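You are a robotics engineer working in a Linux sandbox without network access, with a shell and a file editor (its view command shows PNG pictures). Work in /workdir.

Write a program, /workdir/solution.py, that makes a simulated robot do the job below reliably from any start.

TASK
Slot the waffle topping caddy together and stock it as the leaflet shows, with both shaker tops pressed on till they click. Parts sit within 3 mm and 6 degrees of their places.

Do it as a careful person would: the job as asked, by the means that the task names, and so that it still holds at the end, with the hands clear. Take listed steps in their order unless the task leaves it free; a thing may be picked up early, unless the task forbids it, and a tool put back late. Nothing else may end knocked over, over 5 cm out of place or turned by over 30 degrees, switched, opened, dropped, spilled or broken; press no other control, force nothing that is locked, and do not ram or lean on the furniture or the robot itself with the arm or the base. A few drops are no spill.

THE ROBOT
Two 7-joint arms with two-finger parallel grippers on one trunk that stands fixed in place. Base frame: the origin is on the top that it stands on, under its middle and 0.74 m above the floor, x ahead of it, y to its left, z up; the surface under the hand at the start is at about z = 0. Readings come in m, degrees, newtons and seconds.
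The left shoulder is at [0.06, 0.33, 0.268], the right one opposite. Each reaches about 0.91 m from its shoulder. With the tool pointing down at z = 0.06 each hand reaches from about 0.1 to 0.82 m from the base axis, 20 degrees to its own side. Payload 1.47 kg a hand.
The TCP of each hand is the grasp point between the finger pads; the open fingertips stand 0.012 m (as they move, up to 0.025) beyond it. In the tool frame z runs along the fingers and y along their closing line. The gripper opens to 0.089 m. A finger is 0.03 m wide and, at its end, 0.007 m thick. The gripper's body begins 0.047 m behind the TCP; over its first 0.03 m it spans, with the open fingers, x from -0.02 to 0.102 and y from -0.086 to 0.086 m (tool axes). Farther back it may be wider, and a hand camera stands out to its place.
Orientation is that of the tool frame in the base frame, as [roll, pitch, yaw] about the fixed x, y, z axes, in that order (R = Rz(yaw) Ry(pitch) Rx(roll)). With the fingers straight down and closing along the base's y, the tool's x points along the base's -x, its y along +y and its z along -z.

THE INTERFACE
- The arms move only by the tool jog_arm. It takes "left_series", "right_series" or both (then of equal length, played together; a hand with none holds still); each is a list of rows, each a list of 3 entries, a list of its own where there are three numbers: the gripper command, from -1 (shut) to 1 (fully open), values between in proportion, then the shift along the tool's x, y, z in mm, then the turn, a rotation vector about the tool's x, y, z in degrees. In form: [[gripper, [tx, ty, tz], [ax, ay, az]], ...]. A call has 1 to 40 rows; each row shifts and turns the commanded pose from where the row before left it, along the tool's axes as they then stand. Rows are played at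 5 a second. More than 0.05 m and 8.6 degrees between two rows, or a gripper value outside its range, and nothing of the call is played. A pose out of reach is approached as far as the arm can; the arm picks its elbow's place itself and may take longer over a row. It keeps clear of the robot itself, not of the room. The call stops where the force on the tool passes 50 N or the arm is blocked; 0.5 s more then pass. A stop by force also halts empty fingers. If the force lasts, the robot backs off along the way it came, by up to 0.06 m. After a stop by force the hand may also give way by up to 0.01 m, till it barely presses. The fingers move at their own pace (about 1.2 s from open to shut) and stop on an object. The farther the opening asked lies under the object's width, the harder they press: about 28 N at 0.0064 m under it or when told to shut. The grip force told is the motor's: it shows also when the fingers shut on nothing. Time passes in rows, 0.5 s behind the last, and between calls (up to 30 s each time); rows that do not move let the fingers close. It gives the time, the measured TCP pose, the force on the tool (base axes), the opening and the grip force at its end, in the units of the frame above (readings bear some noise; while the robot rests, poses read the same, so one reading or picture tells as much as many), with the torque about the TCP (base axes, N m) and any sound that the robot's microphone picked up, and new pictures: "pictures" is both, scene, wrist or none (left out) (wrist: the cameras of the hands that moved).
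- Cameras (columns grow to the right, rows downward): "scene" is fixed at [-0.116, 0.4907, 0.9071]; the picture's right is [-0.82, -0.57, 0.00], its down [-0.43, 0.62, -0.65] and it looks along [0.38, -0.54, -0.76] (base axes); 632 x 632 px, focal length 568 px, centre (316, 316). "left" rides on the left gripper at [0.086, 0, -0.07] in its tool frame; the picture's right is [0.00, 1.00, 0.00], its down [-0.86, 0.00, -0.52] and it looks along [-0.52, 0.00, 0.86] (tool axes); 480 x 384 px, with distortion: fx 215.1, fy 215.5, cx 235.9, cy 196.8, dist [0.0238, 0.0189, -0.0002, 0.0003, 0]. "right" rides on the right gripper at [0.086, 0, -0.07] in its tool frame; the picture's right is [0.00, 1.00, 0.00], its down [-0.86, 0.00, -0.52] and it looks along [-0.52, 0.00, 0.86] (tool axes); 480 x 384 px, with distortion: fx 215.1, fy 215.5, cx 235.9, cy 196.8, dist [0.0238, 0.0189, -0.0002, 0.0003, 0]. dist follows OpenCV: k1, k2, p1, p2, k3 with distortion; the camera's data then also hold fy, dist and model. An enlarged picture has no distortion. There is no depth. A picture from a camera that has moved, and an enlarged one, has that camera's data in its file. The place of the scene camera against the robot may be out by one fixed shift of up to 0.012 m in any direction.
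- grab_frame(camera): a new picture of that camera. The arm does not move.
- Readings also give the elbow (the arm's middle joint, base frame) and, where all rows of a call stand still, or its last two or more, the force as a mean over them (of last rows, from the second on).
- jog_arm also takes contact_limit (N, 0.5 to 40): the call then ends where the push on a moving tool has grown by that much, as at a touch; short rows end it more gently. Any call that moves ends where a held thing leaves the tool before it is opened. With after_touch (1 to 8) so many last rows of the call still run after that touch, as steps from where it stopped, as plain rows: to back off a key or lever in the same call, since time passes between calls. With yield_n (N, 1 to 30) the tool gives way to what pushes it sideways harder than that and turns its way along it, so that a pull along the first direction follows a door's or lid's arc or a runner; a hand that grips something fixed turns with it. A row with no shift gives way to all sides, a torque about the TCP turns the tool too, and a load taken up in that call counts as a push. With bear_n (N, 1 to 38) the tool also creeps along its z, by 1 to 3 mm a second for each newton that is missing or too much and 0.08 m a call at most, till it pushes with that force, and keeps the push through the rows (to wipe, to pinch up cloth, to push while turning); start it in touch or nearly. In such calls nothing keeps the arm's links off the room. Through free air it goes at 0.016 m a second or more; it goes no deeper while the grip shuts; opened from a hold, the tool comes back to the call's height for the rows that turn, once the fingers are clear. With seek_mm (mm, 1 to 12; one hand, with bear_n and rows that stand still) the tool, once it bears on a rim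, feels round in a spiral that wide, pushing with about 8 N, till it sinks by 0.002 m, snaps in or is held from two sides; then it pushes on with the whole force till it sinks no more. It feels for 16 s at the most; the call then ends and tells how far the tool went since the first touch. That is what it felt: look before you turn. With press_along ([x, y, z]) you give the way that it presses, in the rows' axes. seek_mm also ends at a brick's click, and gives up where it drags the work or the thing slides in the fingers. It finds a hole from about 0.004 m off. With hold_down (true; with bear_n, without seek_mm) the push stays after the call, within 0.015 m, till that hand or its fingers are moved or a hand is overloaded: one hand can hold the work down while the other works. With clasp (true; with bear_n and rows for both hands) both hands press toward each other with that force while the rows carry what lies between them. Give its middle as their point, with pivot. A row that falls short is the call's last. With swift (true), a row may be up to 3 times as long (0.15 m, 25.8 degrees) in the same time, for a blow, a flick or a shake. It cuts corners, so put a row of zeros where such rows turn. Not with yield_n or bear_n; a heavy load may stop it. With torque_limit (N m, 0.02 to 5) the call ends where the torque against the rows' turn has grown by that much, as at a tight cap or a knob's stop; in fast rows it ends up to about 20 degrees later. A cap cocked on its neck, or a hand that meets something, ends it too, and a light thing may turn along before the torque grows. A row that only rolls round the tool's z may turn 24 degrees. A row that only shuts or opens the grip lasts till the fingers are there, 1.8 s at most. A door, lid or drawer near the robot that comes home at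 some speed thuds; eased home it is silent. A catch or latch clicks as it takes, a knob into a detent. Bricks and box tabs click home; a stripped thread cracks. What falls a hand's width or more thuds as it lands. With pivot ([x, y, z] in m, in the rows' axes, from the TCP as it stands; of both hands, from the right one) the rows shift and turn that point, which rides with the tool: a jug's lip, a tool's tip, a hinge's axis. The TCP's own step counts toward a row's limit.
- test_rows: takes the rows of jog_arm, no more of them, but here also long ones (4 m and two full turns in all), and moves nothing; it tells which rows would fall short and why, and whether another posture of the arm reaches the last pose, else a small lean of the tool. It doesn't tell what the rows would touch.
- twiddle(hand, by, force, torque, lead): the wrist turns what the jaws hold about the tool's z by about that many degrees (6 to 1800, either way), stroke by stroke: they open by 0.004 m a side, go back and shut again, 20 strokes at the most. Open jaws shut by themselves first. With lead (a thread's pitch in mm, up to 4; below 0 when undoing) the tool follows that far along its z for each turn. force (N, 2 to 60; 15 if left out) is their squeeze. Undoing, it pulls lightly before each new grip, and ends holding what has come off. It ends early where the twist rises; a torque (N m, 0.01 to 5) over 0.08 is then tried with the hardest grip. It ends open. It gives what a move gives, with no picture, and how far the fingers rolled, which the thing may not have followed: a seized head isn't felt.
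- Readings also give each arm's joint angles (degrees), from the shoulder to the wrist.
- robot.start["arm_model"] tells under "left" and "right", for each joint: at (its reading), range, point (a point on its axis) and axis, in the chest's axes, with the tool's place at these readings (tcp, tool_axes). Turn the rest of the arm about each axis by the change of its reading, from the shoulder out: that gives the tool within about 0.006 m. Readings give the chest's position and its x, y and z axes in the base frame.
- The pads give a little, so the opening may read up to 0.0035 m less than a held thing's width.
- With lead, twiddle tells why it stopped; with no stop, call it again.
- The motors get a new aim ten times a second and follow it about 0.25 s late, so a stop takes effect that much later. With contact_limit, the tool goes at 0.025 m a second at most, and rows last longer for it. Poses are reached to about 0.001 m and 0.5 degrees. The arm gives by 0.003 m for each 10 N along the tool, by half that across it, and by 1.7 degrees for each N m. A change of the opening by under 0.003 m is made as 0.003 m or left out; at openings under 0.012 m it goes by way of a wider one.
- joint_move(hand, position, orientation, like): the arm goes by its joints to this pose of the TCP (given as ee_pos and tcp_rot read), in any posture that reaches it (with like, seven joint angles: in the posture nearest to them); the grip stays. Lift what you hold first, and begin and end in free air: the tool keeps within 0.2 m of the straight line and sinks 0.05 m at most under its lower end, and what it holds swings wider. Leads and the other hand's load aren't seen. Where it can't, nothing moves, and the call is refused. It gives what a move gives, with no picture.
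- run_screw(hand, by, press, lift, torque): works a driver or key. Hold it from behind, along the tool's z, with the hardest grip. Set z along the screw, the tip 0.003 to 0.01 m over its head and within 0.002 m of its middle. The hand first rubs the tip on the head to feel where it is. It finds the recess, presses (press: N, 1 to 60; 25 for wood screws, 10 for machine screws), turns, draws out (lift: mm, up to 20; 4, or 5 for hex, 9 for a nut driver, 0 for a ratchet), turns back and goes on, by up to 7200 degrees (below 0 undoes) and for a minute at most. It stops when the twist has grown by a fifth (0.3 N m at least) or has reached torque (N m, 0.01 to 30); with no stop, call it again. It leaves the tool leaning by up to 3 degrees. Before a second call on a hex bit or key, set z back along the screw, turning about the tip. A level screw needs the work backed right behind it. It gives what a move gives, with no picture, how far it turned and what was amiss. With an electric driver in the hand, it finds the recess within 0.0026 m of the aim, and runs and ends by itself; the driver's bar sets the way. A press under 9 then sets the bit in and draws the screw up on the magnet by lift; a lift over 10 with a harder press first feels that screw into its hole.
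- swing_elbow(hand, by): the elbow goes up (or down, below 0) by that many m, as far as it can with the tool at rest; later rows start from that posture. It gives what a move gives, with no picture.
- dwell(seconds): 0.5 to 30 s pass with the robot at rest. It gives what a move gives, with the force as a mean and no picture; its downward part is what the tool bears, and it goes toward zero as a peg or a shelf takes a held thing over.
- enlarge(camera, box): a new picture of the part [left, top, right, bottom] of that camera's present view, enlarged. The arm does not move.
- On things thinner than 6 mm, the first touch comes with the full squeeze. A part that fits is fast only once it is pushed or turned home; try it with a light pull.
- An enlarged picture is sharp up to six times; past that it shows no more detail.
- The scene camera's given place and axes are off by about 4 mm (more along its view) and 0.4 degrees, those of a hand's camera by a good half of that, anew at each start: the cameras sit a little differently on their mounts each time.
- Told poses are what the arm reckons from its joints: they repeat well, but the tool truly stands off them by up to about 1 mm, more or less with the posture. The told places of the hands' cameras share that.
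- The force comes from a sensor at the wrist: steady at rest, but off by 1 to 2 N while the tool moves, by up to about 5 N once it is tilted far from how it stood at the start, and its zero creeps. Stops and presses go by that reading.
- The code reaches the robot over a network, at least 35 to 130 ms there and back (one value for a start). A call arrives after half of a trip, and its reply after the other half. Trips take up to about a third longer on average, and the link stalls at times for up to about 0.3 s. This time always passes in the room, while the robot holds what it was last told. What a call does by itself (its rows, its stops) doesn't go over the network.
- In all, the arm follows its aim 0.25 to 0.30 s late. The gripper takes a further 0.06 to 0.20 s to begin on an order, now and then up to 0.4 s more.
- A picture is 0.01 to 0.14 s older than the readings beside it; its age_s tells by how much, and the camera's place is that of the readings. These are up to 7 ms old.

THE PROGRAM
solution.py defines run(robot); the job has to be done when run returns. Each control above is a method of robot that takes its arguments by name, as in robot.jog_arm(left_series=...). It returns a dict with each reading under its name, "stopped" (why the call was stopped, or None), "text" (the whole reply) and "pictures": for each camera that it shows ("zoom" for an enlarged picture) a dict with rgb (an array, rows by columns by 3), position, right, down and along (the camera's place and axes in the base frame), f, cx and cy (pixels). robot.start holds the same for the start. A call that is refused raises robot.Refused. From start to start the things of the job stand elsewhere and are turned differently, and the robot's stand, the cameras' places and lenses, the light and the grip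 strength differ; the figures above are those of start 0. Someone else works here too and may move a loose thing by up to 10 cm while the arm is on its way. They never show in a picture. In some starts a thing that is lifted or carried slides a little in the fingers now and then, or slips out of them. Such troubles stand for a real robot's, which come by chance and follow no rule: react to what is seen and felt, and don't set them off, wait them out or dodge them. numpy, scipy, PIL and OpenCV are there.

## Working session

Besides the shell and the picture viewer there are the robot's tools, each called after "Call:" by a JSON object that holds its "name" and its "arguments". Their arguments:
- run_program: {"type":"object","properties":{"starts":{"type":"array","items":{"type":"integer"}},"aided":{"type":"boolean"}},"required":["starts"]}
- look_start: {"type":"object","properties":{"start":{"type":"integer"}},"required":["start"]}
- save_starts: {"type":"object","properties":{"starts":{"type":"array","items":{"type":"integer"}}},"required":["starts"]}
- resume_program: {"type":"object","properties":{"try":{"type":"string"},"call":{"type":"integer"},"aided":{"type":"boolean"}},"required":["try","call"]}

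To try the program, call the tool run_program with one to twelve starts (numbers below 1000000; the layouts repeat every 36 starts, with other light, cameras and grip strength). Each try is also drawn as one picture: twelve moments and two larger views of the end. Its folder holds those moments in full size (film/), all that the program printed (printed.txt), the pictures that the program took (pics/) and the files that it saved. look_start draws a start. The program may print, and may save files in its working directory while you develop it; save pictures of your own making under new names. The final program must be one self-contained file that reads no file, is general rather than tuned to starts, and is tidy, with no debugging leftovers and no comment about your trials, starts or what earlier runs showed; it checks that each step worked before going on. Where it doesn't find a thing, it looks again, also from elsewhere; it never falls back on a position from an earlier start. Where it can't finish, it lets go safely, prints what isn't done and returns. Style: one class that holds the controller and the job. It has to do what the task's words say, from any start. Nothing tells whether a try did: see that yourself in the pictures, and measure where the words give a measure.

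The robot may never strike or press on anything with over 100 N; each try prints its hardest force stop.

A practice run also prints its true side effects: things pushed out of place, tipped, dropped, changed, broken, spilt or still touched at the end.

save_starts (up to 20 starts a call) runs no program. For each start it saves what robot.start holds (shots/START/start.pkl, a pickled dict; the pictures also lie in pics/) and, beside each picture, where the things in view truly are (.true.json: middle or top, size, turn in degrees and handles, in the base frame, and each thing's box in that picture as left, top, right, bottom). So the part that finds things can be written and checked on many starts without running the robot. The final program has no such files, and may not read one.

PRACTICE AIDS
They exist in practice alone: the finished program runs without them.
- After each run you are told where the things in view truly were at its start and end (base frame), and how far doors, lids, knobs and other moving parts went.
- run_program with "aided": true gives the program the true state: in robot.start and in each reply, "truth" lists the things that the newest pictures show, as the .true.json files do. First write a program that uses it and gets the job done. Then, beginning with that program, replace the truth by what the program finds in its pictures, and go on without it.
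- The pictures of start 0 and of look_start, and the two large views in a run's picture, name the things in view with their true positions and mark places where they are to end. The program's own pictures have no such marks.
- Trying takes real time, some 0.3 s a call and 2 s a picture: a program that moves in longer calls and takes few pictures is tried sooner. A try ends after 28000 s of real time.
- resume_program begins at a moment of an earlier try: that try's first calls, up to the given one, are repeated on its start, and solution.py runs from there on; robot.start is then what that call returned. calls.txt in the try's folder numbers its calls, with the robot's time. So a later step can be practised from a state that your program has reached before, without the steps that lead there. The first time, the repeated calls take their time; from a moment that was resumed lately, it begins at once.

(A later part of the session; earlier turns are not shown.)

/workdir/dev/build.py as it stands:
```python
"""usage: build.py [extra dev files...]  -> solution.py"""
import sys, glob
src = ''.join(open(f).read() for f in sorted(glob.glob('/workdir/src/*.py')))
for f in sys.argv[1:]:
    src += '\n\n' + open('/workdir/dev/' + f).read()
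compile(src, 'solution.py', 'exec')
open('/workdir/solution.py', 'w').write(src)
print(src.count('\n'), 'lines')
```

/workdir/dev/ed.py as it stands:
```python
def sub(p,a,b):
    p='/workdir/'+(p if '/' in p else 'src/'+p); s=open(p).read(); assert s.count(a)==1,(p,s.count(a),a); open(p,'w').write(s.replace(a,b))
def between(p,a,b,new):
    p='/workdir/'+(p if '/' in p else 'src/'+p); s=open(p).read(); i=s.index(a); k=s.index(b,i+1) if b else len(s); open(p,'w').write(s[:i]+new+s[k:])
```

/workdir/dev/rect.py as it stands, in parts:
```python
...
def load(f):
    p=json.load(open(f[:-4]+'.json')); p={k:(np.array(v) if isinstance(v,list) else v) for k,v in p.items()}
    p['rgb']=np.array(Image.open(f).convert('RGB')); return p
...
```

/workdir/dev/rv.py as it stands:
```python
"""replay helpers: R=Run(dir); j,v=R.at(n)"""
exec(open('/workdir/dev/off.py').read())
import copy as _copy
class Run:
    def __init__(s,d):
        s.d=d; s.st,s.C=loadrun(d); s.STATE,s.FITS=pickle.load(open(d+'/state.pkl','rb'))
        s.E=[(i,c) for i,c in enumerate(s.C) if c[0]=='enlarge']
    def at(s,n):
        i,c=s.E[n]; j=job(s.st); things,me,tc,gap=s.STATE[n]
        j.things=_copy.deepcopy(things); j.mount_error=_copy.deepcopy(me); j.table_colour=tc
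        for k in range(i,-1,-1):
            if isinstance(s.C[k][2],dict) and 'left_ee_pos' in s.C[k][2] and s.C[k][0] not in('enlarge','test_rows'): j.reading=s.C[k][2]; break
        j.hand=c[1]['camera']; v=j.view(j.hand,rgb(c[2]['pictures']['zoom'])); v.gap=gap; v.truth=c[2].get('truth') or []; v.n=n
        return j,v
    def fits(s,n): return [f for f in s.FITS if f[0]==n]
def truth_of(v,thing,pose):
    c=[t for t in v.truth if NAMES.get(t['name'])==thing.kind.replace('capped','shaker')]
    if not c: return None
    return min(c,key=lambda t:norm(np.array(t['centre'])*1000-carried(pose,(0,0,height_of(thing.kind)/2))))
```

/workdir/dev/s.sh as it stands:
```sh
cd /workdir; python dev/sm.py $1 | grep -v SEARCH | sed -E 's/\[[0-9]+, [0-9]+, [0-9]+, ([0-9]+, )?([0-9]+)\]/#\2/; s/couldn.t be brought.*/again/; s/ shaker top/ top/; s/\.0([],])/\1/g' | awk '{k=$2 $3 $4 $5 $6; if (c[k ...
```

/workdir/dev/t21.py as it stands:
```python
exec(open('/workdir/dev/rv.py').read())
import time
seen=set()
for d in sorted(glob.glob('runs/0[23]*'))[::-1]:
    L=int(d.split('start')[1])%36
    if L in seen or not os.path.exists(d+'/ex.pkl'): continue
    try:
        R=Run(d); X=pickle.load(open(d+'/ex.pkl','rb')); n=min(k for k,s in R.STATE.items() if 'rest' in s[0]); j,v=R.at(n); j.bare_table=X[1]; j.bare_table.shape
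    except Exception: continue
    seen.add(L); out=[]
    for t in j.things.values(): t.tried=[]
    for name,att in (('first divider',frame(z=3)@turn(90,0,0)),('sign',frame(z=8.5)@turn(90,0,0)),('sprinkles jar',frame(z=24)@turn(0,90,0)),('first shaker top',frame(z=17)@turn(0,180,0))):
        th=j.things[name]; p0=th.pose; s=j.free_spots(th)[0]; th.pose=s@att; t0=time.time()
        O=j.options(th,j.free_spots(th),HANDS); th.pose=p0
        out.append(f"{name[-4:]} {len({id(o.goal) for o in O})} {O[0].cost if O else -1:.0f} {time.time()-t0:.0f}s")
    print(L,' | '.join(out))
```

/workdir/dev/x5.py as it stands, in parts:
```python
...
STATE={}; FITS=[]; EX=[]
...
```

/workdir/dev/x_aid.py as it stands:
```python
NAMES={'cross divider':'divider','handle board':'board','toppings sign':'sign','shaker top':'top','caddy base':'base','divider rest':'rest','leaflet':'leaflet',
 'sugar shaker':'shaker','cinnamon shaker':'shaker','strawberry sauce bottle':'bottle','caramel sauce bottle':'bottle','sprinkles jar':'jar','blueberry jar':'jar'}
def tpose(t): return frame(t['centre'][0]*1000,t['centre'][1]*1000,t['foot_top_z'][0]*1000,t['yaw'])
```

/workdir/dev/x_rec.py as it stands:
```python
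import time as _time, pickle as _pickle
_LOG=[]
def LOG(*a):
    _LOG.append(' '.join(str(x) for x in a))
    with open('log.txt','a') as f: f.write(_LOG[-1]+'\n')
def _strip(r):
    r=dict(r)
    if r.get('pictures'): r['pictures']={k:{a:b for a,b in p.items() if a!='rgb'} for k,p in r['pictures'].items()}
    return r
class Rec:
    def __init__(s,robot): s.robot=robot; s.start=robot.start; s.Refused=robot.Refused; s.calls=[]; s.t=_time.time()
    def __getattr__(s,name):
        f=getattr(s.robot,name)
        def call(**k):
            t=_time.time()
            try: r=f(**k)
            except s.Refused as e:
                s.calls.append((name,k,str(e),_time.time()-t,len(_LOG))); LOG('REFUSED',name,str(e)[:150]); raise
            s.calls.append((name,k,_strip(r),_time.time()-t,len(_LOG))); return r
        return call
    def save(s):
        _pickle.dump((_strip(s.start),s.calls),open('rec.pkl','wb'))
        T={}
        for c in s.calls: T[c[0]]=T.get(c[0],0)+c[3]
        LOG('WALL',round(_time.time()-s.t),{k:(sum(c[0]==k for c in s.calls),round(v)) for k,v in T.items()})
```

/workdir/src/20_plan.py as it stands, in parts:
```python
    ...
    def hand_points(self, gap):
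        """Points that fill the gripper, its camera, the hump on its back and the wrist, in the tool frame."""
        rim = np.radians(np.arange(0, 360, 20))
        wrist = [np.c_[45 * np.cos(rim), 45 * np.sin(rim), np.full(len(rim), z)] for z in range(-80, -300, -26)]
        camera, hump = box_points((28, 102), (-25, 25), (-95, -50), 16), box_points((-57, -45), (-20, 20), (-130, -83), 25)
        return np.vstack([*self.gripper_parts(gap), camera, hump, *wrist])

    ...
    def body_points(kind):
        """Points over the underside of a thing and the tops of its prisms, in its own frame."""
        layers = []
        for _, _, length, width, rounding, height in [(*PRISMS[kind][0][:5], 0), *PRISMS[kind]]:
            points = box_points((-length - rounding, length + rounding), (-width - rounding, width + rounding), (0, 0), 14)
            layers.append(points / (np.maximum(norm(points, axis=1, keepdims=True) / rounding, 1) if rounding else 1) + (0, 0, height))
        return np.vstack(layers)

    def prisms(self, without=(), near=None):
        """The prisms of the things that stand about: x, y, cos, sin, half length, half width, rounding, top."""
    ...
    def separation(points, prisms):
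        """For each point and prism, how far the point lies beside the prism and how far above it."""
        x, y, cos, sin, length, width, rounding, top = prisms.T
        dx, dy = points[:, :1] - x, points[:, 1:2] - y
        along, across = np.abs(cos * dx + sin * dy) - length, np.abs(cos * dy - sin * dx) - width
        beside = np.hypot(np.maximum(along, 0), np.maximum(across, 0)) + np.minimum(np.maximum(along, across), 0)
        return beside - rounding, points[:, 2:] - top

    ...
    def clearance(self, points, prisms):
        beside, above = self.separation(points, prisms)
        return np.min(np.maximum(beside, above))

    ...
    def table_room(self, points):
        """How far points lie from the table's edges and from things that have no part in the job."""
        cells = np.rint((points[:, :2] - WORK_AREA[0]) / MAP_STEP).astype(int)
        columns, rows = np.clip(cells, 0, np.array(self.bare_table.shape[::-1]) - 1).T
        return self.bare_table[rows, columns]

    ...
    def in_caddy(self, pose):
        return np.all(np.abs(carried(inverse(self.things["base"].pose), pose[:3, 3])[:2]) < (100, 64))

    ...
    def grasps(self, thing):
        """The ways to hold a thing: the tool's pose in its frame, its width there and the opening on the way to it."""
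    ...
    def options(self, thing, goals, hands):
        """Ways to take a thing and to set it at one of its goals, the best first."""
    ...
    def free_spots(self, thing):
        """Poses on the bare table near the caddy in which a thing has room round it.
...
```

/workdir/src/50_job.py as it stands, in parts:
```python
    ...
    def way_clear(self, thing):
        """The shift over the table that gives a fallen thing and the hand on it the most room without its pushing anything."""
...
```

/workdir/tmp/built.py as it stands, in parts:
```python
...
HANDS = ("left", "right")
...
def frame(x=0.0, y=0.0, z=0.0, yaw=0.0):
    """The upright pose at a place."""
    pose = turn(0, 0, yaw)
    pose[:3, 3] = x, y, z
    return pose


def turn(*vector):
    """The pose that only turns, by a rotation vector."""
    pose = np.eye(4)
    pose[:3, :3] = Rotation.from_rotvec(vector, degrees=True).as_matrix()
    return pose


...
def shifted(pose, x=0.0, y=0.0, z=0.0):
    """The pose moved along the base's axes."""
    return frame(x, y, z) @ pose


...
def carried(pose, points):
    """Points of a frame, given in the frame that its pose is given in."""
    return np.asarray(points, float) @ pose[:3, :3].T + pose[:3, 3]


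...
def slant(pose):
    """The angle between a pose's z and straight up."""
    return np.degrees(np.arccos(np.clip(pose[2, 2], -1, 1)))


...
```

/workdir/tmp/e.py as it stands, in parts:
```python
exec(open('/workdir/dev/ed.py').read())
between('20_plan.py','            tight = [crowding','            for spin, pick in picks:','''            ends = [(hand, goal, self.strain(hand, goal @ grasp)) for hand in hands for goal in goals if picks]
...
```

```bash
cd /workdir && cat > tmp/q.py <<'E'
exec(open('/workdir/dev/rv.py').read())
d='runs/032_start40'
R=Run(d); X=pickle.load(open(d+'/ex.pkl','rb')); n=min(k for k,s in R.STATE.items() if 'rest' in s[0]); j,v=R.at(n); j.bare_table=X[1]
th=j.things['sprinkles jar']; s=j.free_spots(th)[0]; print(s[:3,3]); th.pose=s@frame(z=24)@turn(0,90,0)
pr=j.prisms((th.name,)); print(j.clearance(carried(th.pose,j.body_points('jar')),pr))
for idx,(g,w,o) in enumerate(j.grasps(th)):
    H=j.hand_points(o); p=th.pose@g
    if slant(p)>125: print(idx,round(slant(p)),round(j.clearance(carried(p,H),pr)),round(carried(p,H)[:,2].min()),end=' | ')
print({k:t.pose[:2,3].round() for k,t in j.things.items()})
E
python tmp/q.py
```

```text
[450. -40.   0.]
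-3.549042742204918
6 135 -28 -2 | 7 135 -29 -2 | 8 135 -34 -2 | 9 145 -18 11 | 10 145 -18 11 | 11 145 -19 11 | 12 155 -18 12 | 13 155 -18 12 | 14 155 -18 12 | 15 165 -18 14 | 16 165 -17 14 | 17 165 -18 14 | 18 175 -5 17 | 19 175 -18 17 | 20 175 -18 17 | {'post': array([0., 0.]), 'left arm': array([ 60., 330.]), 'right arm': array([  60., -330.]), 'leaflet': array([ 629., -264.]), 'base': array([298.,  24.]), 'board': array([442., 349.]), 'first divider': array([337., 317.]), 'second divider': array([390., 332.]), 'blueberry jar': array([496.,  72.]), 'strawberry bottle': array([ 375., -247.]), 'caramel bottle': array([ 368., -349.]), 'sprinkles jar': array([450., -40.]), 'cinnamon shaker': array([ 179., -182.]), 'sign': array([191., 217.]), 'sugar shaker': array([ 377., -164.]), 'first shaker top': array([ 257., -169.]), 'second shaker top': array([463., 241.]), 'rest': array([390., 332.])}
```

```bash
cd /workdir && python - <<'E'
exec(open('/workdir/dev/ed.py').read())
sub('dev/t21.py','s=j.free_spots(th)[0];','pr=j.prisms((name,)); s=next(s for s in j.free_spots(th) if j.separation(carried(s@att,j.body_points(th.kind)),pr)[0].min()>40 and s[0,3]<450);')
E
python dev/t21.py
```

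```text
Traceback (most recent call last):
  File "/workdir/dev/t21.py", line 13, in <module>
    th=j.things[name]; p0=th.pose; pr=j.prisms((name,)); s=next(s for s in j.free_spots(th) if j.separation(carried(s@att,j.body_points(th.kind)),pr)[0].min()>40 and s[0,3]<450); th.pose=s@att; t0=time.time()
                                                           ~~~~^^^^^^^^^^^^^^^^^^^^^^^^^^^^^^^^^^^^^^^^^^^^^^^^^^^^^^^^^^^^^^^^^^^^^^^^^^^^^^^^^^^^^^^^^^^^^^^^^^^^^^^^^^^^^^^^^^
StopIteration
```

```bash
cd /workdir && cat > dev/t21.py <<'E'
exec(open('/workdir/dev/rv.py').read())
import time
from multiprocessing import Pool
def one(d):
    R=Run(d); X=pickle.load(open(d+'/ex.pkl','rb')); n=min(k for k,s in R.STATE.items() if 'rest' in s[0]); j,v=R.at(n); j.bare_table=X[1]
    out=[]; rng=np.random.default_rng(1); b=j.things['base'].pose
    for t in j.things.values(): t.tried=[]
    for name,att in (('first divider',frame(z=3)@turn(90,0,0)),('board',frame(z=4)@turn(90,0,0)),('sign',frame(z=8.5)@turn(90,0,0)),('sprinkles jar',frame(z=24)@turn(0,90,0)),('first shaker top',frame(z=17)@turn(0,180,0))):
        th=j.things[name]; p0=th.pose; pr=j.prisms((name,)); res=[]
        while len(res)<6:
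            p=frame(*b[:2,3]+rng.uniform(-260,260,2),0,rng.uniform(0,360))@att; B=carried(p,j.body_points(th.kind))
            if j.separation(B,pr)[0].min()<5 or j.in_caddy(p) or j.table_room(B).min()<20: continue
            th.pose=p; O=j.options(th,j.free_spots(th),HANDS); tag=''
            for k in range(2):
                if not O: th.pose=shifted(th.pose,*j.way_clear(th)); O=j.options(th,j.free_spots(th),HANDS); tag+='d'
            res.append(tag+str(len({id(o.goal) for o in O})))
        th.pose=p0; out.append(name[-4:]+' '+' '.join(res))
    return d[-2:]+' '+' | '.join(out)
D=sorted(glob.glob('runs/030*')+glob.glob('runs/032*'))
with Pool(os.cpu_count()) as p: print('\n'.join(p.map(one,D)))
E
nproc; time OMP_NUM_THREADS=1 python dev/t21.py
```

```text
2
72 ider 5 d2 dd1 d4 5 d4 | oard d3 3 6 10 4 dd0 | sign dd10 d9 9 d10 11 9 |  jar 75 78 84 d32 83 2 |  top 2 2 2 3 dd0 2
73 ider 29 7 d27 d11 d9 25 | oard 59 57 d69 55 58 59 | sign d25 d54 47 d48 d50 d25 |  jar 121 149 161 110 d94 156 |  top 15 18 21 19 17 15
75 ider d6 8 d7 d6 4 7 | oard 10 10 10 10 10 10 | sign d17 d15 dd0 dd0 d17 18 |  jar 103 50 d42 d28 49 103 |  top dd0 6 9 d6 9 9
76 ider d4 d4 4 dd0 d4 3 | oard 4 4 4 4 4 4 | sign d7 10 d8 d10 10 d8 |  jar 96 92 110 82 d14 94 |  top 3 3 4 2 2 4
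77 ider d2 d2 6 dd0 3 1 | oard 9 18 9 18 18 18 | sign d14 15 d15 15 15 d13 |  jar d21 d100 54 24 d17 123 |  top 5 5 4 5 5 6
78 ider 11 d3 11 d4 d4 4 | oard 28 24 26 2 24 2 | sign 17 d15 d14 dd15 d32 d16 |  jar 5 94 dd0 15 87 112 |  top 1 2 d8 13 d1 1
40 ider 4 d4 3 4 d4 d3 | oard 10 10 d6 8 10 10 | sign 9 8 dd0 d9 dd8 d7 |  jar 93 89 25 99 61 62 |  top 3 2 3 1 3 3
41 ider d5 d5 d5 7 3 3 | oard 9 17 7 17 17 17 | sign d12 12 d12 12 12 d9 |  jar d23 d100 73 22 d16 114 |  top 7 7 3 6 5 7
43 ider 15 23 17 26 24 12 | oard 61 56 59 54 51 54 | sign 36 dd18 d32 d20 42 34 |  jar 92 108 10 d57 dd0 44 |  top 21 dd0 15 21 17 22
44 ider d8 8 4 6 7 8 | oard 7 3 14 10 6 3 | sign d21 d19 dd0 17 19 d20 |  jar 22 101 69 d15 d62 73 |  top 5 5 d7 6 5 dd0
real	4m23.562s
user	6m37.046s
sys	0m47.020s
```

```bash
cd /workdir && python dev/build.py x_rec.py x_aid.py x5.py x9.py
```

```text
1878 lines
```

Call:
{"name": "run_program", "arguments": {"starts": [43,44,45,46,47], "aided": true}}

```text
start 43: the program ran to its end; ended at 1179 s after 806 calls; force stops 0; side effects: none; picture: runs/033_start43/film.png
truly, at the start (base frame, m): cross divider middle [0.166, 0.064, 0.028], turned -73.0 degrees; cross divider middle [0.219, 0.08, 0.028], turned -73.0 degrees; handle board middle [0.271, 0.096, 0.072], turned -73.0 degrees; toppings sign middle [0.155, -0.224, 0.022], turned 6.0 degrees; sugar shaker middle [0.457, -0.22, 0.043], turned 51.0 degrees; cinnamon shaker middle [0.42, -0.304, 0.043], turned -89.0 degrees; strawberry sauce bottle middle [0.409, -0.104, 0.065], turned -180.0 degrees; caramel sauce bottle middle [0.341, -0.425, 0.065], turned -81.0 degrees; sprinkles jar middle [0.334, -0.593, 0.044], turned 31.0 degrees; blueberry jar middle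 [0.224, -0.356, 0.044], turned 10.0 degrees; shaker top middle [0.076, -0.456, 0.009], turned 98.0 degrees; shaker top middle [0.145, -0.425, 0.009], turned 97.0 degrees; caddy base middle [0.291, -0.145, 0.024], turned -88.0 degrees; divider rest middle [0.219, 0.08, 0.011], turned -73.0 degrees; leaflet middle [0.62, -0.354, 0.133], turned -84.0 degrees
truly, at the end (base frame, m): cross divider middle [0.389, 0.24, 0.023], turned -150.0 degrees; cross divider middle [0.219, 0.08, 0.028], turned -73.0 degrees; handle board middle [0.271, 0.096, 0.072], turned -73.0 degrees; toppings sign middle [0.155, -0.224, 0.022], turned 6.0 degrees; sugar shaker middle [0.291, -0.479, 0.043], turned -161.0 degrees; cinnamon shaker middle [0.42, -0.304, 0.043], turned -89.0 degrees; strawberry sauce bottle middle [0.402, -0.108, 0.065], turned -180.0 degrees; caramel sauce bottle middle [0.341, -0.425, 0.065], turned -81.0 degrees; sprinkles jar middle [0.334, -0.593, 0.044], turned 31.0 degrees; blueberry jar middle [0.224, -0.356, 0.044], turned 10.0 degrees; shaker top middle [0.408, 0.15, 0.009], turned 44.0 degrees; shaker top middle [0.145, -0.425, 0.009], turned 97.0 degrees; scrap tray middle [0.377, 0.424, 0.015], turned -88.0 degrees; divider rest middle [0.219, 0.08, 0.011], turned -73.0 degrees

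start 44: the program ran to its end; ended at 665 s after 446 calls; force stops 0; side effects: none; picture: runs/033_start44/film.png
truly, at the start (base frame, m): cross divider middle [0.226, 0.277, 0.028], turned -95.0 degrees; cross divider middle [0.281, 0.273, 0.028], turned -95.0 degrees; handle board middle [0.336, 0.268, 0.072], turned -95.0 degrees; toppings sign middle [0.606, 0.089, 0.022], turned -123.0 degrees; sugar shaker middle [0.126, -0.135, 0.043], turned 160.0 degrees; cinnamon shaker middle [0.163, -0.005, 0.043], turned 166.0 degrees; strawberry sauce bottle middle [0.361, -0.266, 0.065], turned 98.0 degrees; caramel sauce bottle middle [0.111, -0.217, 0.065], turned -74.0 degrees; sprinkles jar middle [0.485, -0.201, 0.044], turned -109.0 degrees; blueberry jar middle [0.29, -0.198, 0.044], turned -129.0 degrees; shaker top middle [0.431, 0.135, 0.009], turned -80.0 degrees; shaker top middle [0.456, 0.013, 0.009], turned 90.0 degrees; leaflet middle [0.646, -0.212, 0.133], turned -85.0 degrees; caddy base middle [0.305, -0.018, 0.024], turned -84.0 degrees; divider rest middle [0.281, 0.273, 0.011], turned -95.0 degrees
truly, at the end (base frame, m): cross divider middle [0.43, -0.44, 0.023], turned -61.0 degrees; cross divider middle [0.281, 0.273, 0.028], turned -95.0 degrees; handle board middle [0.336, 0.268, 0.072], turned -95.0 degrees; toppings sign middle [0.606, 0.089, 0.022], turned -123.0 degrees; sugar shaker middle [0.51, 0.08, 0.043], turned -146.0 degrees; cinnamon shaker middle [0.163, -0.005, 0.043], turned 166.0 degrees; strawberry sauce bottle middle [0.361, -0.266, 0.065], turned 98.0 degrees; caramel sauce bottle middle [0.111, -0.217, 0.065], turned -74.0 degrees; sprinkles jar middle [0.485, -0.201, 0.044],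 turned -110.0 degrees; blueberry jar middle [0.29, -0.198, 0.044], turned -129.0 degrees; shaker top middle [0.431, 0.135, 0.009], turned -80.0 degrees; shaker top middle [0.211, 0.088, 0.019], turned 84.0 degrees; leaflet middle [0.646, -0.212, 0.133], turned -85.0 degrees
Stopped all attempts with the first shaker top failed

start 45: the program ran to its end; ended at 516 s after 312 calls; force stops 0; side effects: none; picture: runs/033_start45/film.png
truly, at the start (base frame, m): cross divider middle [0.288, 0.217, 0.028], turned -58.0 degrees; cross divider middle [0.335, 0.246, 0.028], turned -58.0 degrees; handle board middle [0.382, 0.275, 0.072], turned -58.0 degrees; toppings sign middle [0.17, 0.204, 0.022], turned -132.0 degrees; sugar shaker middle [0.353, -0.226, 0.043], turned -26.0 degrees; cinnamon shaker middle [0.369, 0.086, 0.043], turned -175.0 degrees; strawberry sauce bottle middle [0.349, -0.457, 0.065], turned 73.0 degrees; caramel sauce bottle middle [0.444, -0.211, 0.065], turned 39.0 degrees; sprinkles jar middle [0.474, 0.01, 0.044], turned -29.0 degrees; blueberry jar middle [0.26, -0.154, 0.044], turned 106.0 degrees; shaker top middle [0.391, -0.042, 0.009], turned -17.0 degrees; shaker top middle [0.087, -0.213, 0.009], turned 30.0 degrees; leaflet middle [0.61, -0.255, 0.133], turned -85.0 degrees; divider rest middle [0.335, 0.246, 0.011], turned -58.0 degrees; caddy base middle [0.26, 0.015, 0.024], turned -86.0 degrees
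truly, at the end (base frame, m): cross divider middle [0.531, 0.639, 0.023], turned 180.0 degrees; cross divider middle [0.335, 0.246, 0.028], turned -58.0 degrees; handle board middle [0.382, 0.275, 0.072], turned -58.0 degrees; toppings sign middle [0.17, 0.204, 0.022], turned -132.0 degrees; sugar shaker middle [0.353, -0.226, 0.043], turned -26.0 degrees; cinnamon shaker middle [0.369, 0.086, 0.043], turned -175.0 degrees; strawberry sauce bottle middle [0.349, -0.457, 0.065], turned 73.0 degrees; caramel sauce bottle middle [0.444, -0.211, 0.065], turned 39.0 degrees; sprinkles jar middle [0.592, 0.261, 0.044], turned -4.0 degrees; blueberry jar middle [0.26, -0.154, 0.044], turned 106.0 degrees; shaker top middle [0.125, -0.095, 0.009], turned -79.0 degrees; shaker top middle [0.087, -0.213, 0.009], turned 30.0 degrees; scrap tray middle [0.327, 0.586, 0.015], turned -86.0 degrees

start 46: the program ran to its end; ended at 519 s after 332 calls; force stops 0; side effects: none; picture: runs/033_start46/film.png
truly, at the start (base frame, m): cross divider middle [0.293, 0.21, 0.028], turned -72.0 degrees; cross divider middle [0.345, 0.227, 0.028], turned -72.0 degrees; handle board middle [0.397, 0.244, 0.072], turned -72.0 degrees; toppings sign middle [0.138, 0.002, 0.022], turned -51.0 degrees; sugar shaker middle [0.19, -0.432, 0.043], turned -180.0 degrees; cinnamon shaker middle [0.491, -0.263, 0.043], turned -78.0 degrees; strawberry sauce bottle middle [0.398, -0.295, 0.065], turned -47.0 degrees; caramel sauce bottle middle [0.453, -0.189, 0.065], turned -152.0 degrees; sprinkles jar middle [0.286, -0.245, 0.044], turned 85.0 degrees; blueberry jar middle [0.432, 0.036, 0.044], turned 132.0 degrees; shaker top middle [0.46, -0.093, 0.009],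 turned 126.0 degrees; shaker top middle [0.206, -0.323, 0.009], turned 154.0 degrees; divider rest middle [0.345, 0.227, 0.011], turned -72.0 degrees; leaflet middle [0.64, -0.259, 0.133], turned -84.0 degrees; caddy base middle [0.281, -0.012, 0.024], turned -84.0 degrees
truly, at the end (base frame, m): cross divider middle [0.531, 0.62, 0.023], turned -180.0 degrees; cross divider middle [0.345, 0.227, 0.028], turned -72.0 degrees; handle board middle [0.397, 0.244, 0.072], turned -72.0 degrees; toppings sign middle [0.138, 0.002, 0.022], turned -51.0 degrees; sugar shaker middle [0.19, -0.432, 0.043], turned -180.0 degrees; cinnamon shaker middle [0.491, -0.263, 0.043], turned -78.0 degrees; strawberry sauce bottle middle [0.398, -0.295, 0.065], turned -47.0 degrees; caramel sauce bottle middle [0.453, -0.189, 0.065], turned -152.0 degrees; sprinkles jar middle [0.286, -0.245, 0.044], turned 85.0 degrees; blueberry jar middle [0.55, 0.198, 0.044], turned -116.0 degrees; shaker top middle [0.091, 0.15, 0.009], turned -152.0 degrees; shaker top middle [0.206, -0.323, 0.009], turned 154.0 degrees; scrap tray middle [0.336, 0.561, 0.015], turned -84.0 degrees; cereal stirrer middle [0.349, 0.737, 0.01], turned -84.0 degrees; cracked portion wheel middle [0.542, 0.817, 0.026], turned -84.0 degrees

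start 47: the program ran to its end; ended at 947 s after 621 calls; force stops 0; side effects: none; picture: runs/033_start47/film.png
truly, at the start (base frame, m): cross divider middle [0.205, 0.307, 0.028], turned -109.0 degrees; cross divider middle [0.256, 0.289, 0.028], turned -109.0 degrees; handle board middle [0.308, 0.271, 0.072], turned -109.0 degrees; toppings sign middle [0.078, 0.152, 0.022], turned 140.0 degrees; sugar shaker middle [0.327, -0.101, 0.043], turned -104.0 degrees; cinnamon shaker middle [0.127, -0.057, 0.043], turned -48.0 degrees; strawberry sauce bottle middle [0.451, -0.277, 0.065], turned 125.0 degrees; caramel sauce bottle middle [0.463, 0.044, 0.065], turned -17.0 degrees; sprinkles jar middle [0.324, -0.245, 0.044], turned -179.0 degrees; blueberry jar middle [0.289, -0.326, 0.044], turned -131.0 degrees; shaker top middle [-0.01, -0.154, 0.009], turned 121.0 degrees; shaker top middle [0.388, -0.026, 0.009], turned 11.0 degrees; leaflet middle [0.602, -0.23, 0.133], turned -89.0 degrees; caddy base middle [0.266, 0.047, 0.024], turned -89.0 degrees; divider rest middle [0.256, 0.289, 0.011], turned -109.0 degrees
truly, at the end (base frame, m): cross divider middle [0.597, 0.226, 0.023], turned -150.0 degrees; cross divider middle [0.256, 0.289, 0.028], turned -109.0 degrees; handle board middle [0.308, 0.271, 0.072], turned -109.0 degrees; toppings sign middle [0.078, 0.152, 0.022], turned 140.0 degrees; sugar shaker middle [0.327, -0.101, 0.043], turned -104.0 degrees; cinnamon shaker middle [0.127, -0.057, 0.043], turned -48.0 degrees; strawberry sauce bottle middle [0.451, -0.277, 0.065], turned 125.0 degrees; caramel sauce bottle middle [0.311, 0.439, 0.065], turned -131.0 degrees; sprinkles jar middle [0.324, -0.245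, 0.044], turned -179.0 degrees; blueberry jar middle [0.289, -0.326, 0.044], turned -131.0 degrees; shaker top middle [0.468, 0.252, 0.009], turned 37.0 degrees; shaker top middle [0.388, -0.026, 0.009], turned 11.0 degrees
```

```bash
cd /workdir && bash dev/s.sh 033; python dev/t20.py | grep ^033
```

```text
== 033_start43 done 3 taps 0 1179 s ['1661']
   229 TROUBLE DROPPED first top
   262 EXAMINE first top #66 1 0.45 slant 180 [377, 54, 8] err [-1.7, -0.7, 0.5] TILT 180
   265 FREE first top
   302 FREE-T [378.7, 205.2, 49.1] [([6.9, 0.2, 23.4], 55)]
   303 FREE-T [378.8, 205.2, 49.3] [([-34.4, -21.8, 71], 179)]
   305 TROUBLE again
   348 EXAMINE first top #87 1 0.52 slant 180 [325, 253, 8] err [-0.3, 0.6, 0.9] TILT 180
   350 FREE first top
   386 FREE-T [542, 386.4, 49.5] [([6.6, 0.1, 23.3], 55)]
   387 FREE-T [542, 386.4, 49.7] []
   390 TROUBLE again
   427 EXAMINE first top #108 1 0.59 slant 180 [581, 466, 8] err [0.2, 0.1, 1] TILT 180
   427 FREE first top
   468 FREE-T [428.9, -23.6, 49.4] [([22.8, 19.9, 78.7], 0), ([7.7, -0.1, 22.8], 55)]
   470 FREE-T [429.2, -23.7, 50] [([21.7, 20, 78.8], 0), ([-25.5, 15.2, 42.6], 121)]
   472 TROUBLE again
   514 EXAMINE first top #128 1 0.15 slant 180 [412, -69, 10] err [-3, 3.9, 11.4] TILT 121
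   525 EXAMINE first top #133 1 0.15 slant 168 [207, 15, 19] err [-111.2, -191.4, 2] TILT 121
   568 EXAMINE first top #148 1 0.19 slant 180 [412, -69, 9] err [-3.6, 4.1, 12.4] TILT 121
   577 EXAMINE first top #153 1 0.03 slant 180 [495, -141, -0] err [76.4, 81.2, 21] TILT 121
   645 EXAMINE first top #175 1 0.10 slant 155 [220, 459, 13] err [-241.5, -502.4, 8.2] TILT 121
   652 EXAMINE first top #180 1 0.13 slant 180 [176, 128, 21] err [-132, 275.9, -1.3] TILT 121
   665 FREE first top
   675 TROUBLE the first top has moved
   678 FREE first top
   716 FREE-T [397.5, 165.6, 49.3] [([10.1, 0.9, 3.7], 113)]
   718 FREE-T [397.5, 165.6, 49.4] [([-36.6, -1.5, 44], 180)]
   720 TROUBLE again
   759 EXAMINE first top #204 1 0.57 slant 180 [375, 200, 8] err [-0.8, 0.3, 1.2] TILT 180
   797 FREE-T [409.1, -2.1, 50.6] [([6.7, 0.1, 24.4], 55)]
   799 FREE-T [408.7, -2.2, 50.8] [([-36.5, -15.4, 58.4], 180)]
   801 TROUBLE again
   843 EXAMINE first top #225 1 0.42 slant 180 [422, -57, 9] err [-1.6, -0.4, -0.1] TILT 180
   886 FREE-T [399.5, 164.6, 51.4] [([6.8, -0, 24.3], 55)]
   887 FREE-T [399.5, 164.6, 50.4] [([-42.7, -0.2, -13.1], 0)]
   918 TROUBLE-FREE DONE first top
   949 FREE-T [280.8, -278.8, 68.4] [([-0.1, -1, 36.6], 60)]
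   950 FREE-T [280.8, -278.8, 68.5] [([-29.7, -1.9, 37.5], 90)]
   954 TROUBLE DROPPED sugar shaker
   983 EXAMINE sugar shaker #256 9 0.35 slant 90 [284, -294, 23] err [-2.5, -1, 0.6] TILT 90
   997 FREE sugar shaker
   1036 FREE-T [278.6, -486.6, 45.5] [([1.3, -0.3, 14.7], 0), ([40.8, -21.6, 77.1], 0)]
   1037 FREE-T [278.7, -486.6, 45.4] [([1.4, -0.3, 14.6], 0), ([41.1, -21.6, 76.9], 0)]
   1047 TROUBLE-FREE DONE sugar shaker
   1075 FREE-T [418.6, -10, 59.6] [([0.5, -0.5, 31.6], 50)]
   1077 FREE-T [418.8, -10, 59.8] [([0.3, -17.6, 39.5], 30)]
   1080 TROUBLE DROPPED first divider
   1104 EXAMINE first divider #278 6 0.52 slant 90 [411, -11, 2] err [-1.8, -0.8, 0.8] -0.3 TILT 90
   1118 FREE first divider
   1160 FREE-T [428.4, 239, 45.9] [([-20.6, -32.6, 22.7], 0)]
   1162 FREE-T [428.1, 238.8, 45.6] [([-20.2, -33.1, 23.1], 1)]
   1179 TROUBLE-FREE DONE first divider
== 033_start44 done 2 taps 0 665 s ['960']
   215 TROUBLE DROPPED first top
   253 EXAMINE first top #64 1 0.19 slant 180 [248, 214, 13] err [-112.7, -67.4, 5.8] TILT 134
   266 EXAMINE first top #69 1 0.16 slant 180 [214, 90, 9] err [-2.1, -2.8, 9.9] TILT 134
   296 EXAMINE first top #84 1 0.16 slant 155 [213, 87, 11] err [0.5, -1.7, 7.7] TILT 134
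   308 EXAMINE first top #89 1 0.18 slant 180 [247, 213, 17] err [-113.5, -64.6, 1.1] TILT 134
   371 EXAMINE first top #111 1 0.19 slant 180 [248, 214, 19] err [-114.1, -64.4, 0.3] TILT 134
   383 EXAMINE first top #116 1 0.16 slant 180 [254, 336, 13] err [-135.9, -211.6, 6.1] TILT 134
   388 FREE first top
   388 FREE-DRAG first top [0, 0]
   388 TROUBLE again
   390 FREE first top
   390 FREE-DRAG first top [0, 0]
   390 TROUBLE again
   392 FREE first top
   392 FREE-DRAG first top [0, 0]
   392 TROUBLE again
   394 FREE first top
   394 FREE-DRAG first top [0, 0]
   394 TROUBLE again
   395 FREE first top
   395 FREE-DRAG first top [0, 0]
   395 TROUBLE again
   PRINT Stopped all attempts with the first top failed
   436 FREE-T [467, 56.7, 67.8] [([-0.2, -0.3, 35.2], 60)]
   437 FREE-T [467, 56.7, 68] [([-35.5, -4.7, 26.5], 90)]
   440 TROUBLE DROPPED sugar shaker
   467 EXAMINE sugar shaker #134 9 0.51 slant 90 [465, 50, 26] err [-0.5, 0.2, -2.2] TILT 90
   478 FREE sugar shaker
   520 FREE-T [509.7, 95.3, 57.6] [([-13.2, -0.2, 16.5], 0)]
   522 FREE-T [509.6, 95.2, 57.5] [([-13.1, -0.4, 16.4], 0)]
   532 TROUBLE-FREE DONE sugar shaker
   564 FREE-T [402.6, -197.1, 58.9] [([-1, -0.4, 31.5], 50), ([11.5, -55.8, 57.2], 0), ([-77.4, 29.7, -12.3], 0)]
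   566 FREE-T [402.6, -197.1, 59.1] [([-0.4, 16.9, 40.7], 34), ([11.5, -55.6, 57.3], 0), ([-77.4, 29.8, -12.2], 0)]
   569 TROUBLE DROPPED first divider
   597 EXAMINE first divider #155 4 0.48 slant 90 [397, -210, 3] err [0.3, 1.3, 0.3] -0.2 TILT 90
   610 FREE first divider
   652 FREE-T [396, -421.5, 45.4] [([-19.8, 34.2, 23.3], 0)]
   654 FREE-T [396.6, -420.5, 45.6] [([-20.1, 34.8, 22.3], 0)]
   665 TROUBLE-FREE DONE first divider
== 033_start45 done 3 taps 0 516 s ['727']
   234 TROUBLE DROPPED first top
   262 TROUBLE-FREE DONE first top
   290 FREE-T [131.2, 101.5, 65.8] [([0.8, -0.7, 32.9], 60)]
   292 FREE-T [130.8, 101.1, 65.5] [([-33.1, -5.7, 25.7], 90)]
   295 TROUBLE DROPPED sprinkles jar
   327 EXAMINE sprinkles jar #70 6 0.41 slant 90 [124, 102, 23] err [1, -0.8, 1] TILT 90
   334 FREE sprinkles jar
   377 FREE-T [584, 273.8, 58.1] [([-12.8, -0.4, 16.2], 0)]
   382 TROUBLE again
   390 TROUBLE-FREE DONE sprinkles jar
   417 FREE-T [500.4, 149.8, 59.5] [([-0.5, 0.3, 31.6], 50)]
   418 FREE-T [500.6, 149.9, 59.8] [([0.3, 17.6, 39.5], 30)]
   422 TROUBLE DROPPED first divider
   449 EXAMINE first divider #91 6 0.60 slant 90 [495, 148, 2] err [0.7, -0.4, 0.9] -0.0 TILT 90
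   461 FREE first divider
   504 FREE-T [498, 618.6, 46.5] [([-20.9, 32.8, 23.3], 0)]
   506 FREE-T [496.9, 618.6, 46.7] [([-21.2, 33.8, 23.4], 0)]
   508 TROUBLE again
   516 TROUBLE-FREE DONE first divider
== 033_start46 done 3 taps 0 519 s ['750']
   218 TROUBLE DROPPED first top
   236 TROUBLE-FREE DONE first top
   244 TROUBLE the blueberry jar has moved
   270 EXAMINE blueberry jar #67 7 0.44 slant 0 [431, -59, 44] err [-0.5, 1.1, -0.5]
   305 FREE-T [396.7, -62.1, 67.1] [([0.5, 0.2, 33.1], 60)]
   307 FREE-T [397.2, -62.1, 67.3] [([-34.4, 24.5, 27.1], 90)]
   310 TROUBLE DROPPED blueberry jar
   335 EXAMINE blueberry jar #83 9 0.38 slant 90 [416, -78, 24] err [-0.4, 0.9, 0.1] TILT 90
   346 FREE blueberry jar
   386 FREE-T [542.2, 211.6, 57.5] [([-12.1, -0, 16.8], 0)]
   391 TROUBLE again
   398 TROUBLE-FREE DONE blueberry jar
   425 TROUBLE DROPPED first divider
   449 EXAMINE first divider #102 6 0.68 slant 90 [459, 72, 3] err [-0.1, -0.3, -0.1] 0.3 TILT 90
   462 FREE first divider
   507 FREE-T [497.6, 599.1, 45.4] [([-19.6, 33.4, 23.4], 0)]
   510 TROUBLE again
   519 TROUBLE-FREE DONE first divider
== 033_start47 done 3 taps 0 947 s ['1378']
   272 TROUBLE DROPPED second top
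   305 EXAMINE second top #80 1 0.51 slant 180 [496, 267, 7] err [-0, -0.2, 2] TILT 180
   305 FREE second top
   340 TROUBLE the second top slipped out of the left hand
   340 FREE-T [461.6, 252.6, 63.3] [([-53.8, -5.4, 8.1], 0)]
   342 FREE-T [461.7, 252.6, 63.4] [([-53.9, -5.3, 8.2], 0)]
   367 TROUBLE-FREE DONE second top
   394   move {} ['heard: thud'] [-0.2, 0.8, -0.4] 260.2 stopped in row 23 (left hand): the held thing left the tool; the commanded p
   394 TROUBLE the caramel bottle slipped out of the left hand
   419 EXAMINE caramel bottle #106 7 0.34 slant 72 [385, 43, 39] err [0.4, 0.4, -1.4] TILT 76
   463 TROUBLE DROPPED caramel bottle
   488 EXAMINE caramel bottle #120 5 0.34 slant 73 [384, 38, 41] err [1.4, 0.7, -2.6] TILT 76
   494 FREE caramel bottle
   539 FREE-T [299.4, 446.5, 55.1] [([14.9, 0.1, 13.5], 3)]
   540 FREE-T [299.4, 446, 55] [([13.2, 0.3, 10.5], 0)]
   543 TROUBLE again
   550 TROUBLE-FREE DONE caramel bottle
   590 FREE-T [474.7, 163, 56.5] [([4.7, -0.1, 36.2], 50)]
   592 FREE-T [474.7, 163, 56.7] [([14.6, 13.4, 44.6], 47)]
   595 TROUBLE DROPPED first divider
   622 EXAMINE first divider #141 4 0.59 slant 90 [455, 147, 2] err [1.2, -0.1, 1.5] 0.1 TILT 90
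   632 FREE first divider
   668 FREE-T [603.8, 499.2, 47.8] [([-22.1, -33.7, 24.7], 3)]
   670 FREE-T [603.8, 499.2, 47.7] [([-22.2, -33.8, 22.6], 9)]
   672 TROUBLE again
   680 TROUBLE not standing
   704 EXAMINE first divider #159 6 0.64 slant 90 [571, 498, 2] err [1.2, 0.2, 0.8] 0.3 TILT 90
   704 FREE first divider
   749 FREE-T [567.9, 195.8, 45.2] [([-19.5, 33.4, 24.4], 5)]
   750 FREE-T [567.9, 195.8, 45.3] [([-19.5, 33.5, 22.3], 10)]
   753 TROUBLE again
   761 TROUBLE not standing
   785 EXAMINE first divider #174 6 0.58 slant 90 [539, 180, 3] err [0.6, 0, -0.5] 0.6 TILT 90
   792 FREE first divider
   819 TROUBLE the first divider slipped out of the left hand
   850 EXAMINE first divider #187 6 0.58 slant 90 [538, 181, 3] err [0.4, -0.6, -0.1] 0.1 TILT 90
   857 FREE first divider
   895 TROUBLE the left wrist would hang under the tool
   910 FREE-T [609.8, 255.5, 87.8] [([-20.8, 33.8, 23.2], 1)]
   911 FREE-T [610, 255.6, 87.9] [([-61.7, 25.9, 27.4], 1)]
   939 EXAMINE first divider #202 6 0.62 slant 0 [599, 226, 24] err [1.4, -0.8, -0.8] -0.0
   947 TROUBLE-FREE DONE first divider
033_43 r [379, 206, 63] sl 95 out 0.11 wr 547 84 [31, 53, 8, 96, 89, 77, -149] el 401 j5z 149 
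033_43 l [542, 386, 64] sl 95 out 0.11 wr 392 85 [27, 37, -5, 130, -95, 80, 166] el 472 j5z 159 
033_43 l [428, -23, 63] sl 95 out 0.27 wr 384 85 [60, 46, -42, 133, 123, 105, -158] el 441 j5z 156 
033_43 r [397, 166, 63] sl 95 out 0.03 wr 540 85 [37, 52, -6, 98, 93, 88, -150] el 407 j5z 151 
033_43 l [409, -2, 64] sl 95 out 0.24 wr 359 87 [0, 35, 16, 135, 100, 74, -171] el 479 j5z 162 
033_43 r [400, 165, 64] sl 95 out 0.02 wr 543 86 [36, 52, -5, 97, 92, 88, -149] el 406 j5z 151 
033_43 r [281, -279, 68] sl 120 out -0.62 wr 326 192 [-40, -57, 104, 154, 15, 61, 116] el 415 j5z 221 
033_43 r [278, -488, 58] sl 105 out -0.45 wr 279 121 [-76, 20, -8, 154, 65, 80, -175] el 526 j5z 194 
033_43 r [428, 239, 61] sl 97 out 0.10 wr 607 91 [32, 62, 8, 79, 85, 76, -140] el 362 j5z 148 
033_44 l [467, 57, 68] sl 120 out -0.60 wr 613 192 [150, -80, -109, 85, -19, 88, -109] el 301 j5z 213 
033_44 l [509, 95, 71] sl 95 out -0.02 wr 448 93 [-3, 40, 3, 119, 87, 84, -159] el 458 j5z 164 
033_44 r [396, -421, 60] sl 97 out 0.01 wr 246 90 [3, 45, -53, 156, 109, 118, -175] el 452 j5z 165 
033_45 r [131, 102, 66] sl 120 out 0.35 wr 305 190 [56, 11, 6, 149, 109, 50, -158] el 546 j5z 251 
033_45 l [583, 274, 72] sl 95 out 0.15 wr 429 94 [-11, 39, -9, 123, 101, 87, -161] el 464 j5z 165 
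033_45 l [497, 618, 60] sl 97 out 0.10 wr 438 90 [-3, 40, -5, 121, -93, 78, 161] el 459 j5z 161 
033_46 l [397, -62, 67] sl 120 out -0.28 wr 546 191 [56, 40, 18, 103, -66, 84, 147] el 462 j5z 246 
033_46 l [542, 212, 72] sl 95 out 0.26 wr 371 94 [-22, 34, 9, 133, 103, 77, -168] el 483 j5z 168 
033_46 l [498, 599, 59] sl 97 out 0.05 wr 439 89 [-132, -65, 123, 124, -56, 40, 150] el 368 j5z 155 
033_47 l [462, 253, 63] sl 95 out 0.07 wr 310 84 [-11, 32, -13, 144, 98, 91, -174] el 491 j5z 159 
033_47 l [299, 446, 66] sl 105 out -0.37 wr 238 130 [-83, 14, 5, 162, 70, 75, -175] el 539 j5z 203 
033_47 l [475, 163, 56] sl 124 out -0.49 wr 536 193 [10, 37, -10, 106, 48, 85, 95] el 473 j5z 249 
033_47 l [604, 499, 60] sl 97 out -0.14 wr 549 90 [4, 52, 4, 96, -82, 90, 149] el 405 j5z 155 
033_47 l [568, 196, 60] sl 97 out 0.32 wr 392 89 [-12, 36, 3, 129, 108, 76, -166] el 473 j5z 163 
033_47 l [608, 255, 102] sl 97 out 0.21 wr 447 133 [-31, 63, 14, 99, -91, -70, 19] el 355 j5z 61 
033_47 l [610, 256, 88] sl 97 out 0.21 wr 448 118 [-31, 66, 13, 97, -91, -70, 17] el 342 j5z 46 BAD : the arm was blocked (hand on something outsid
```

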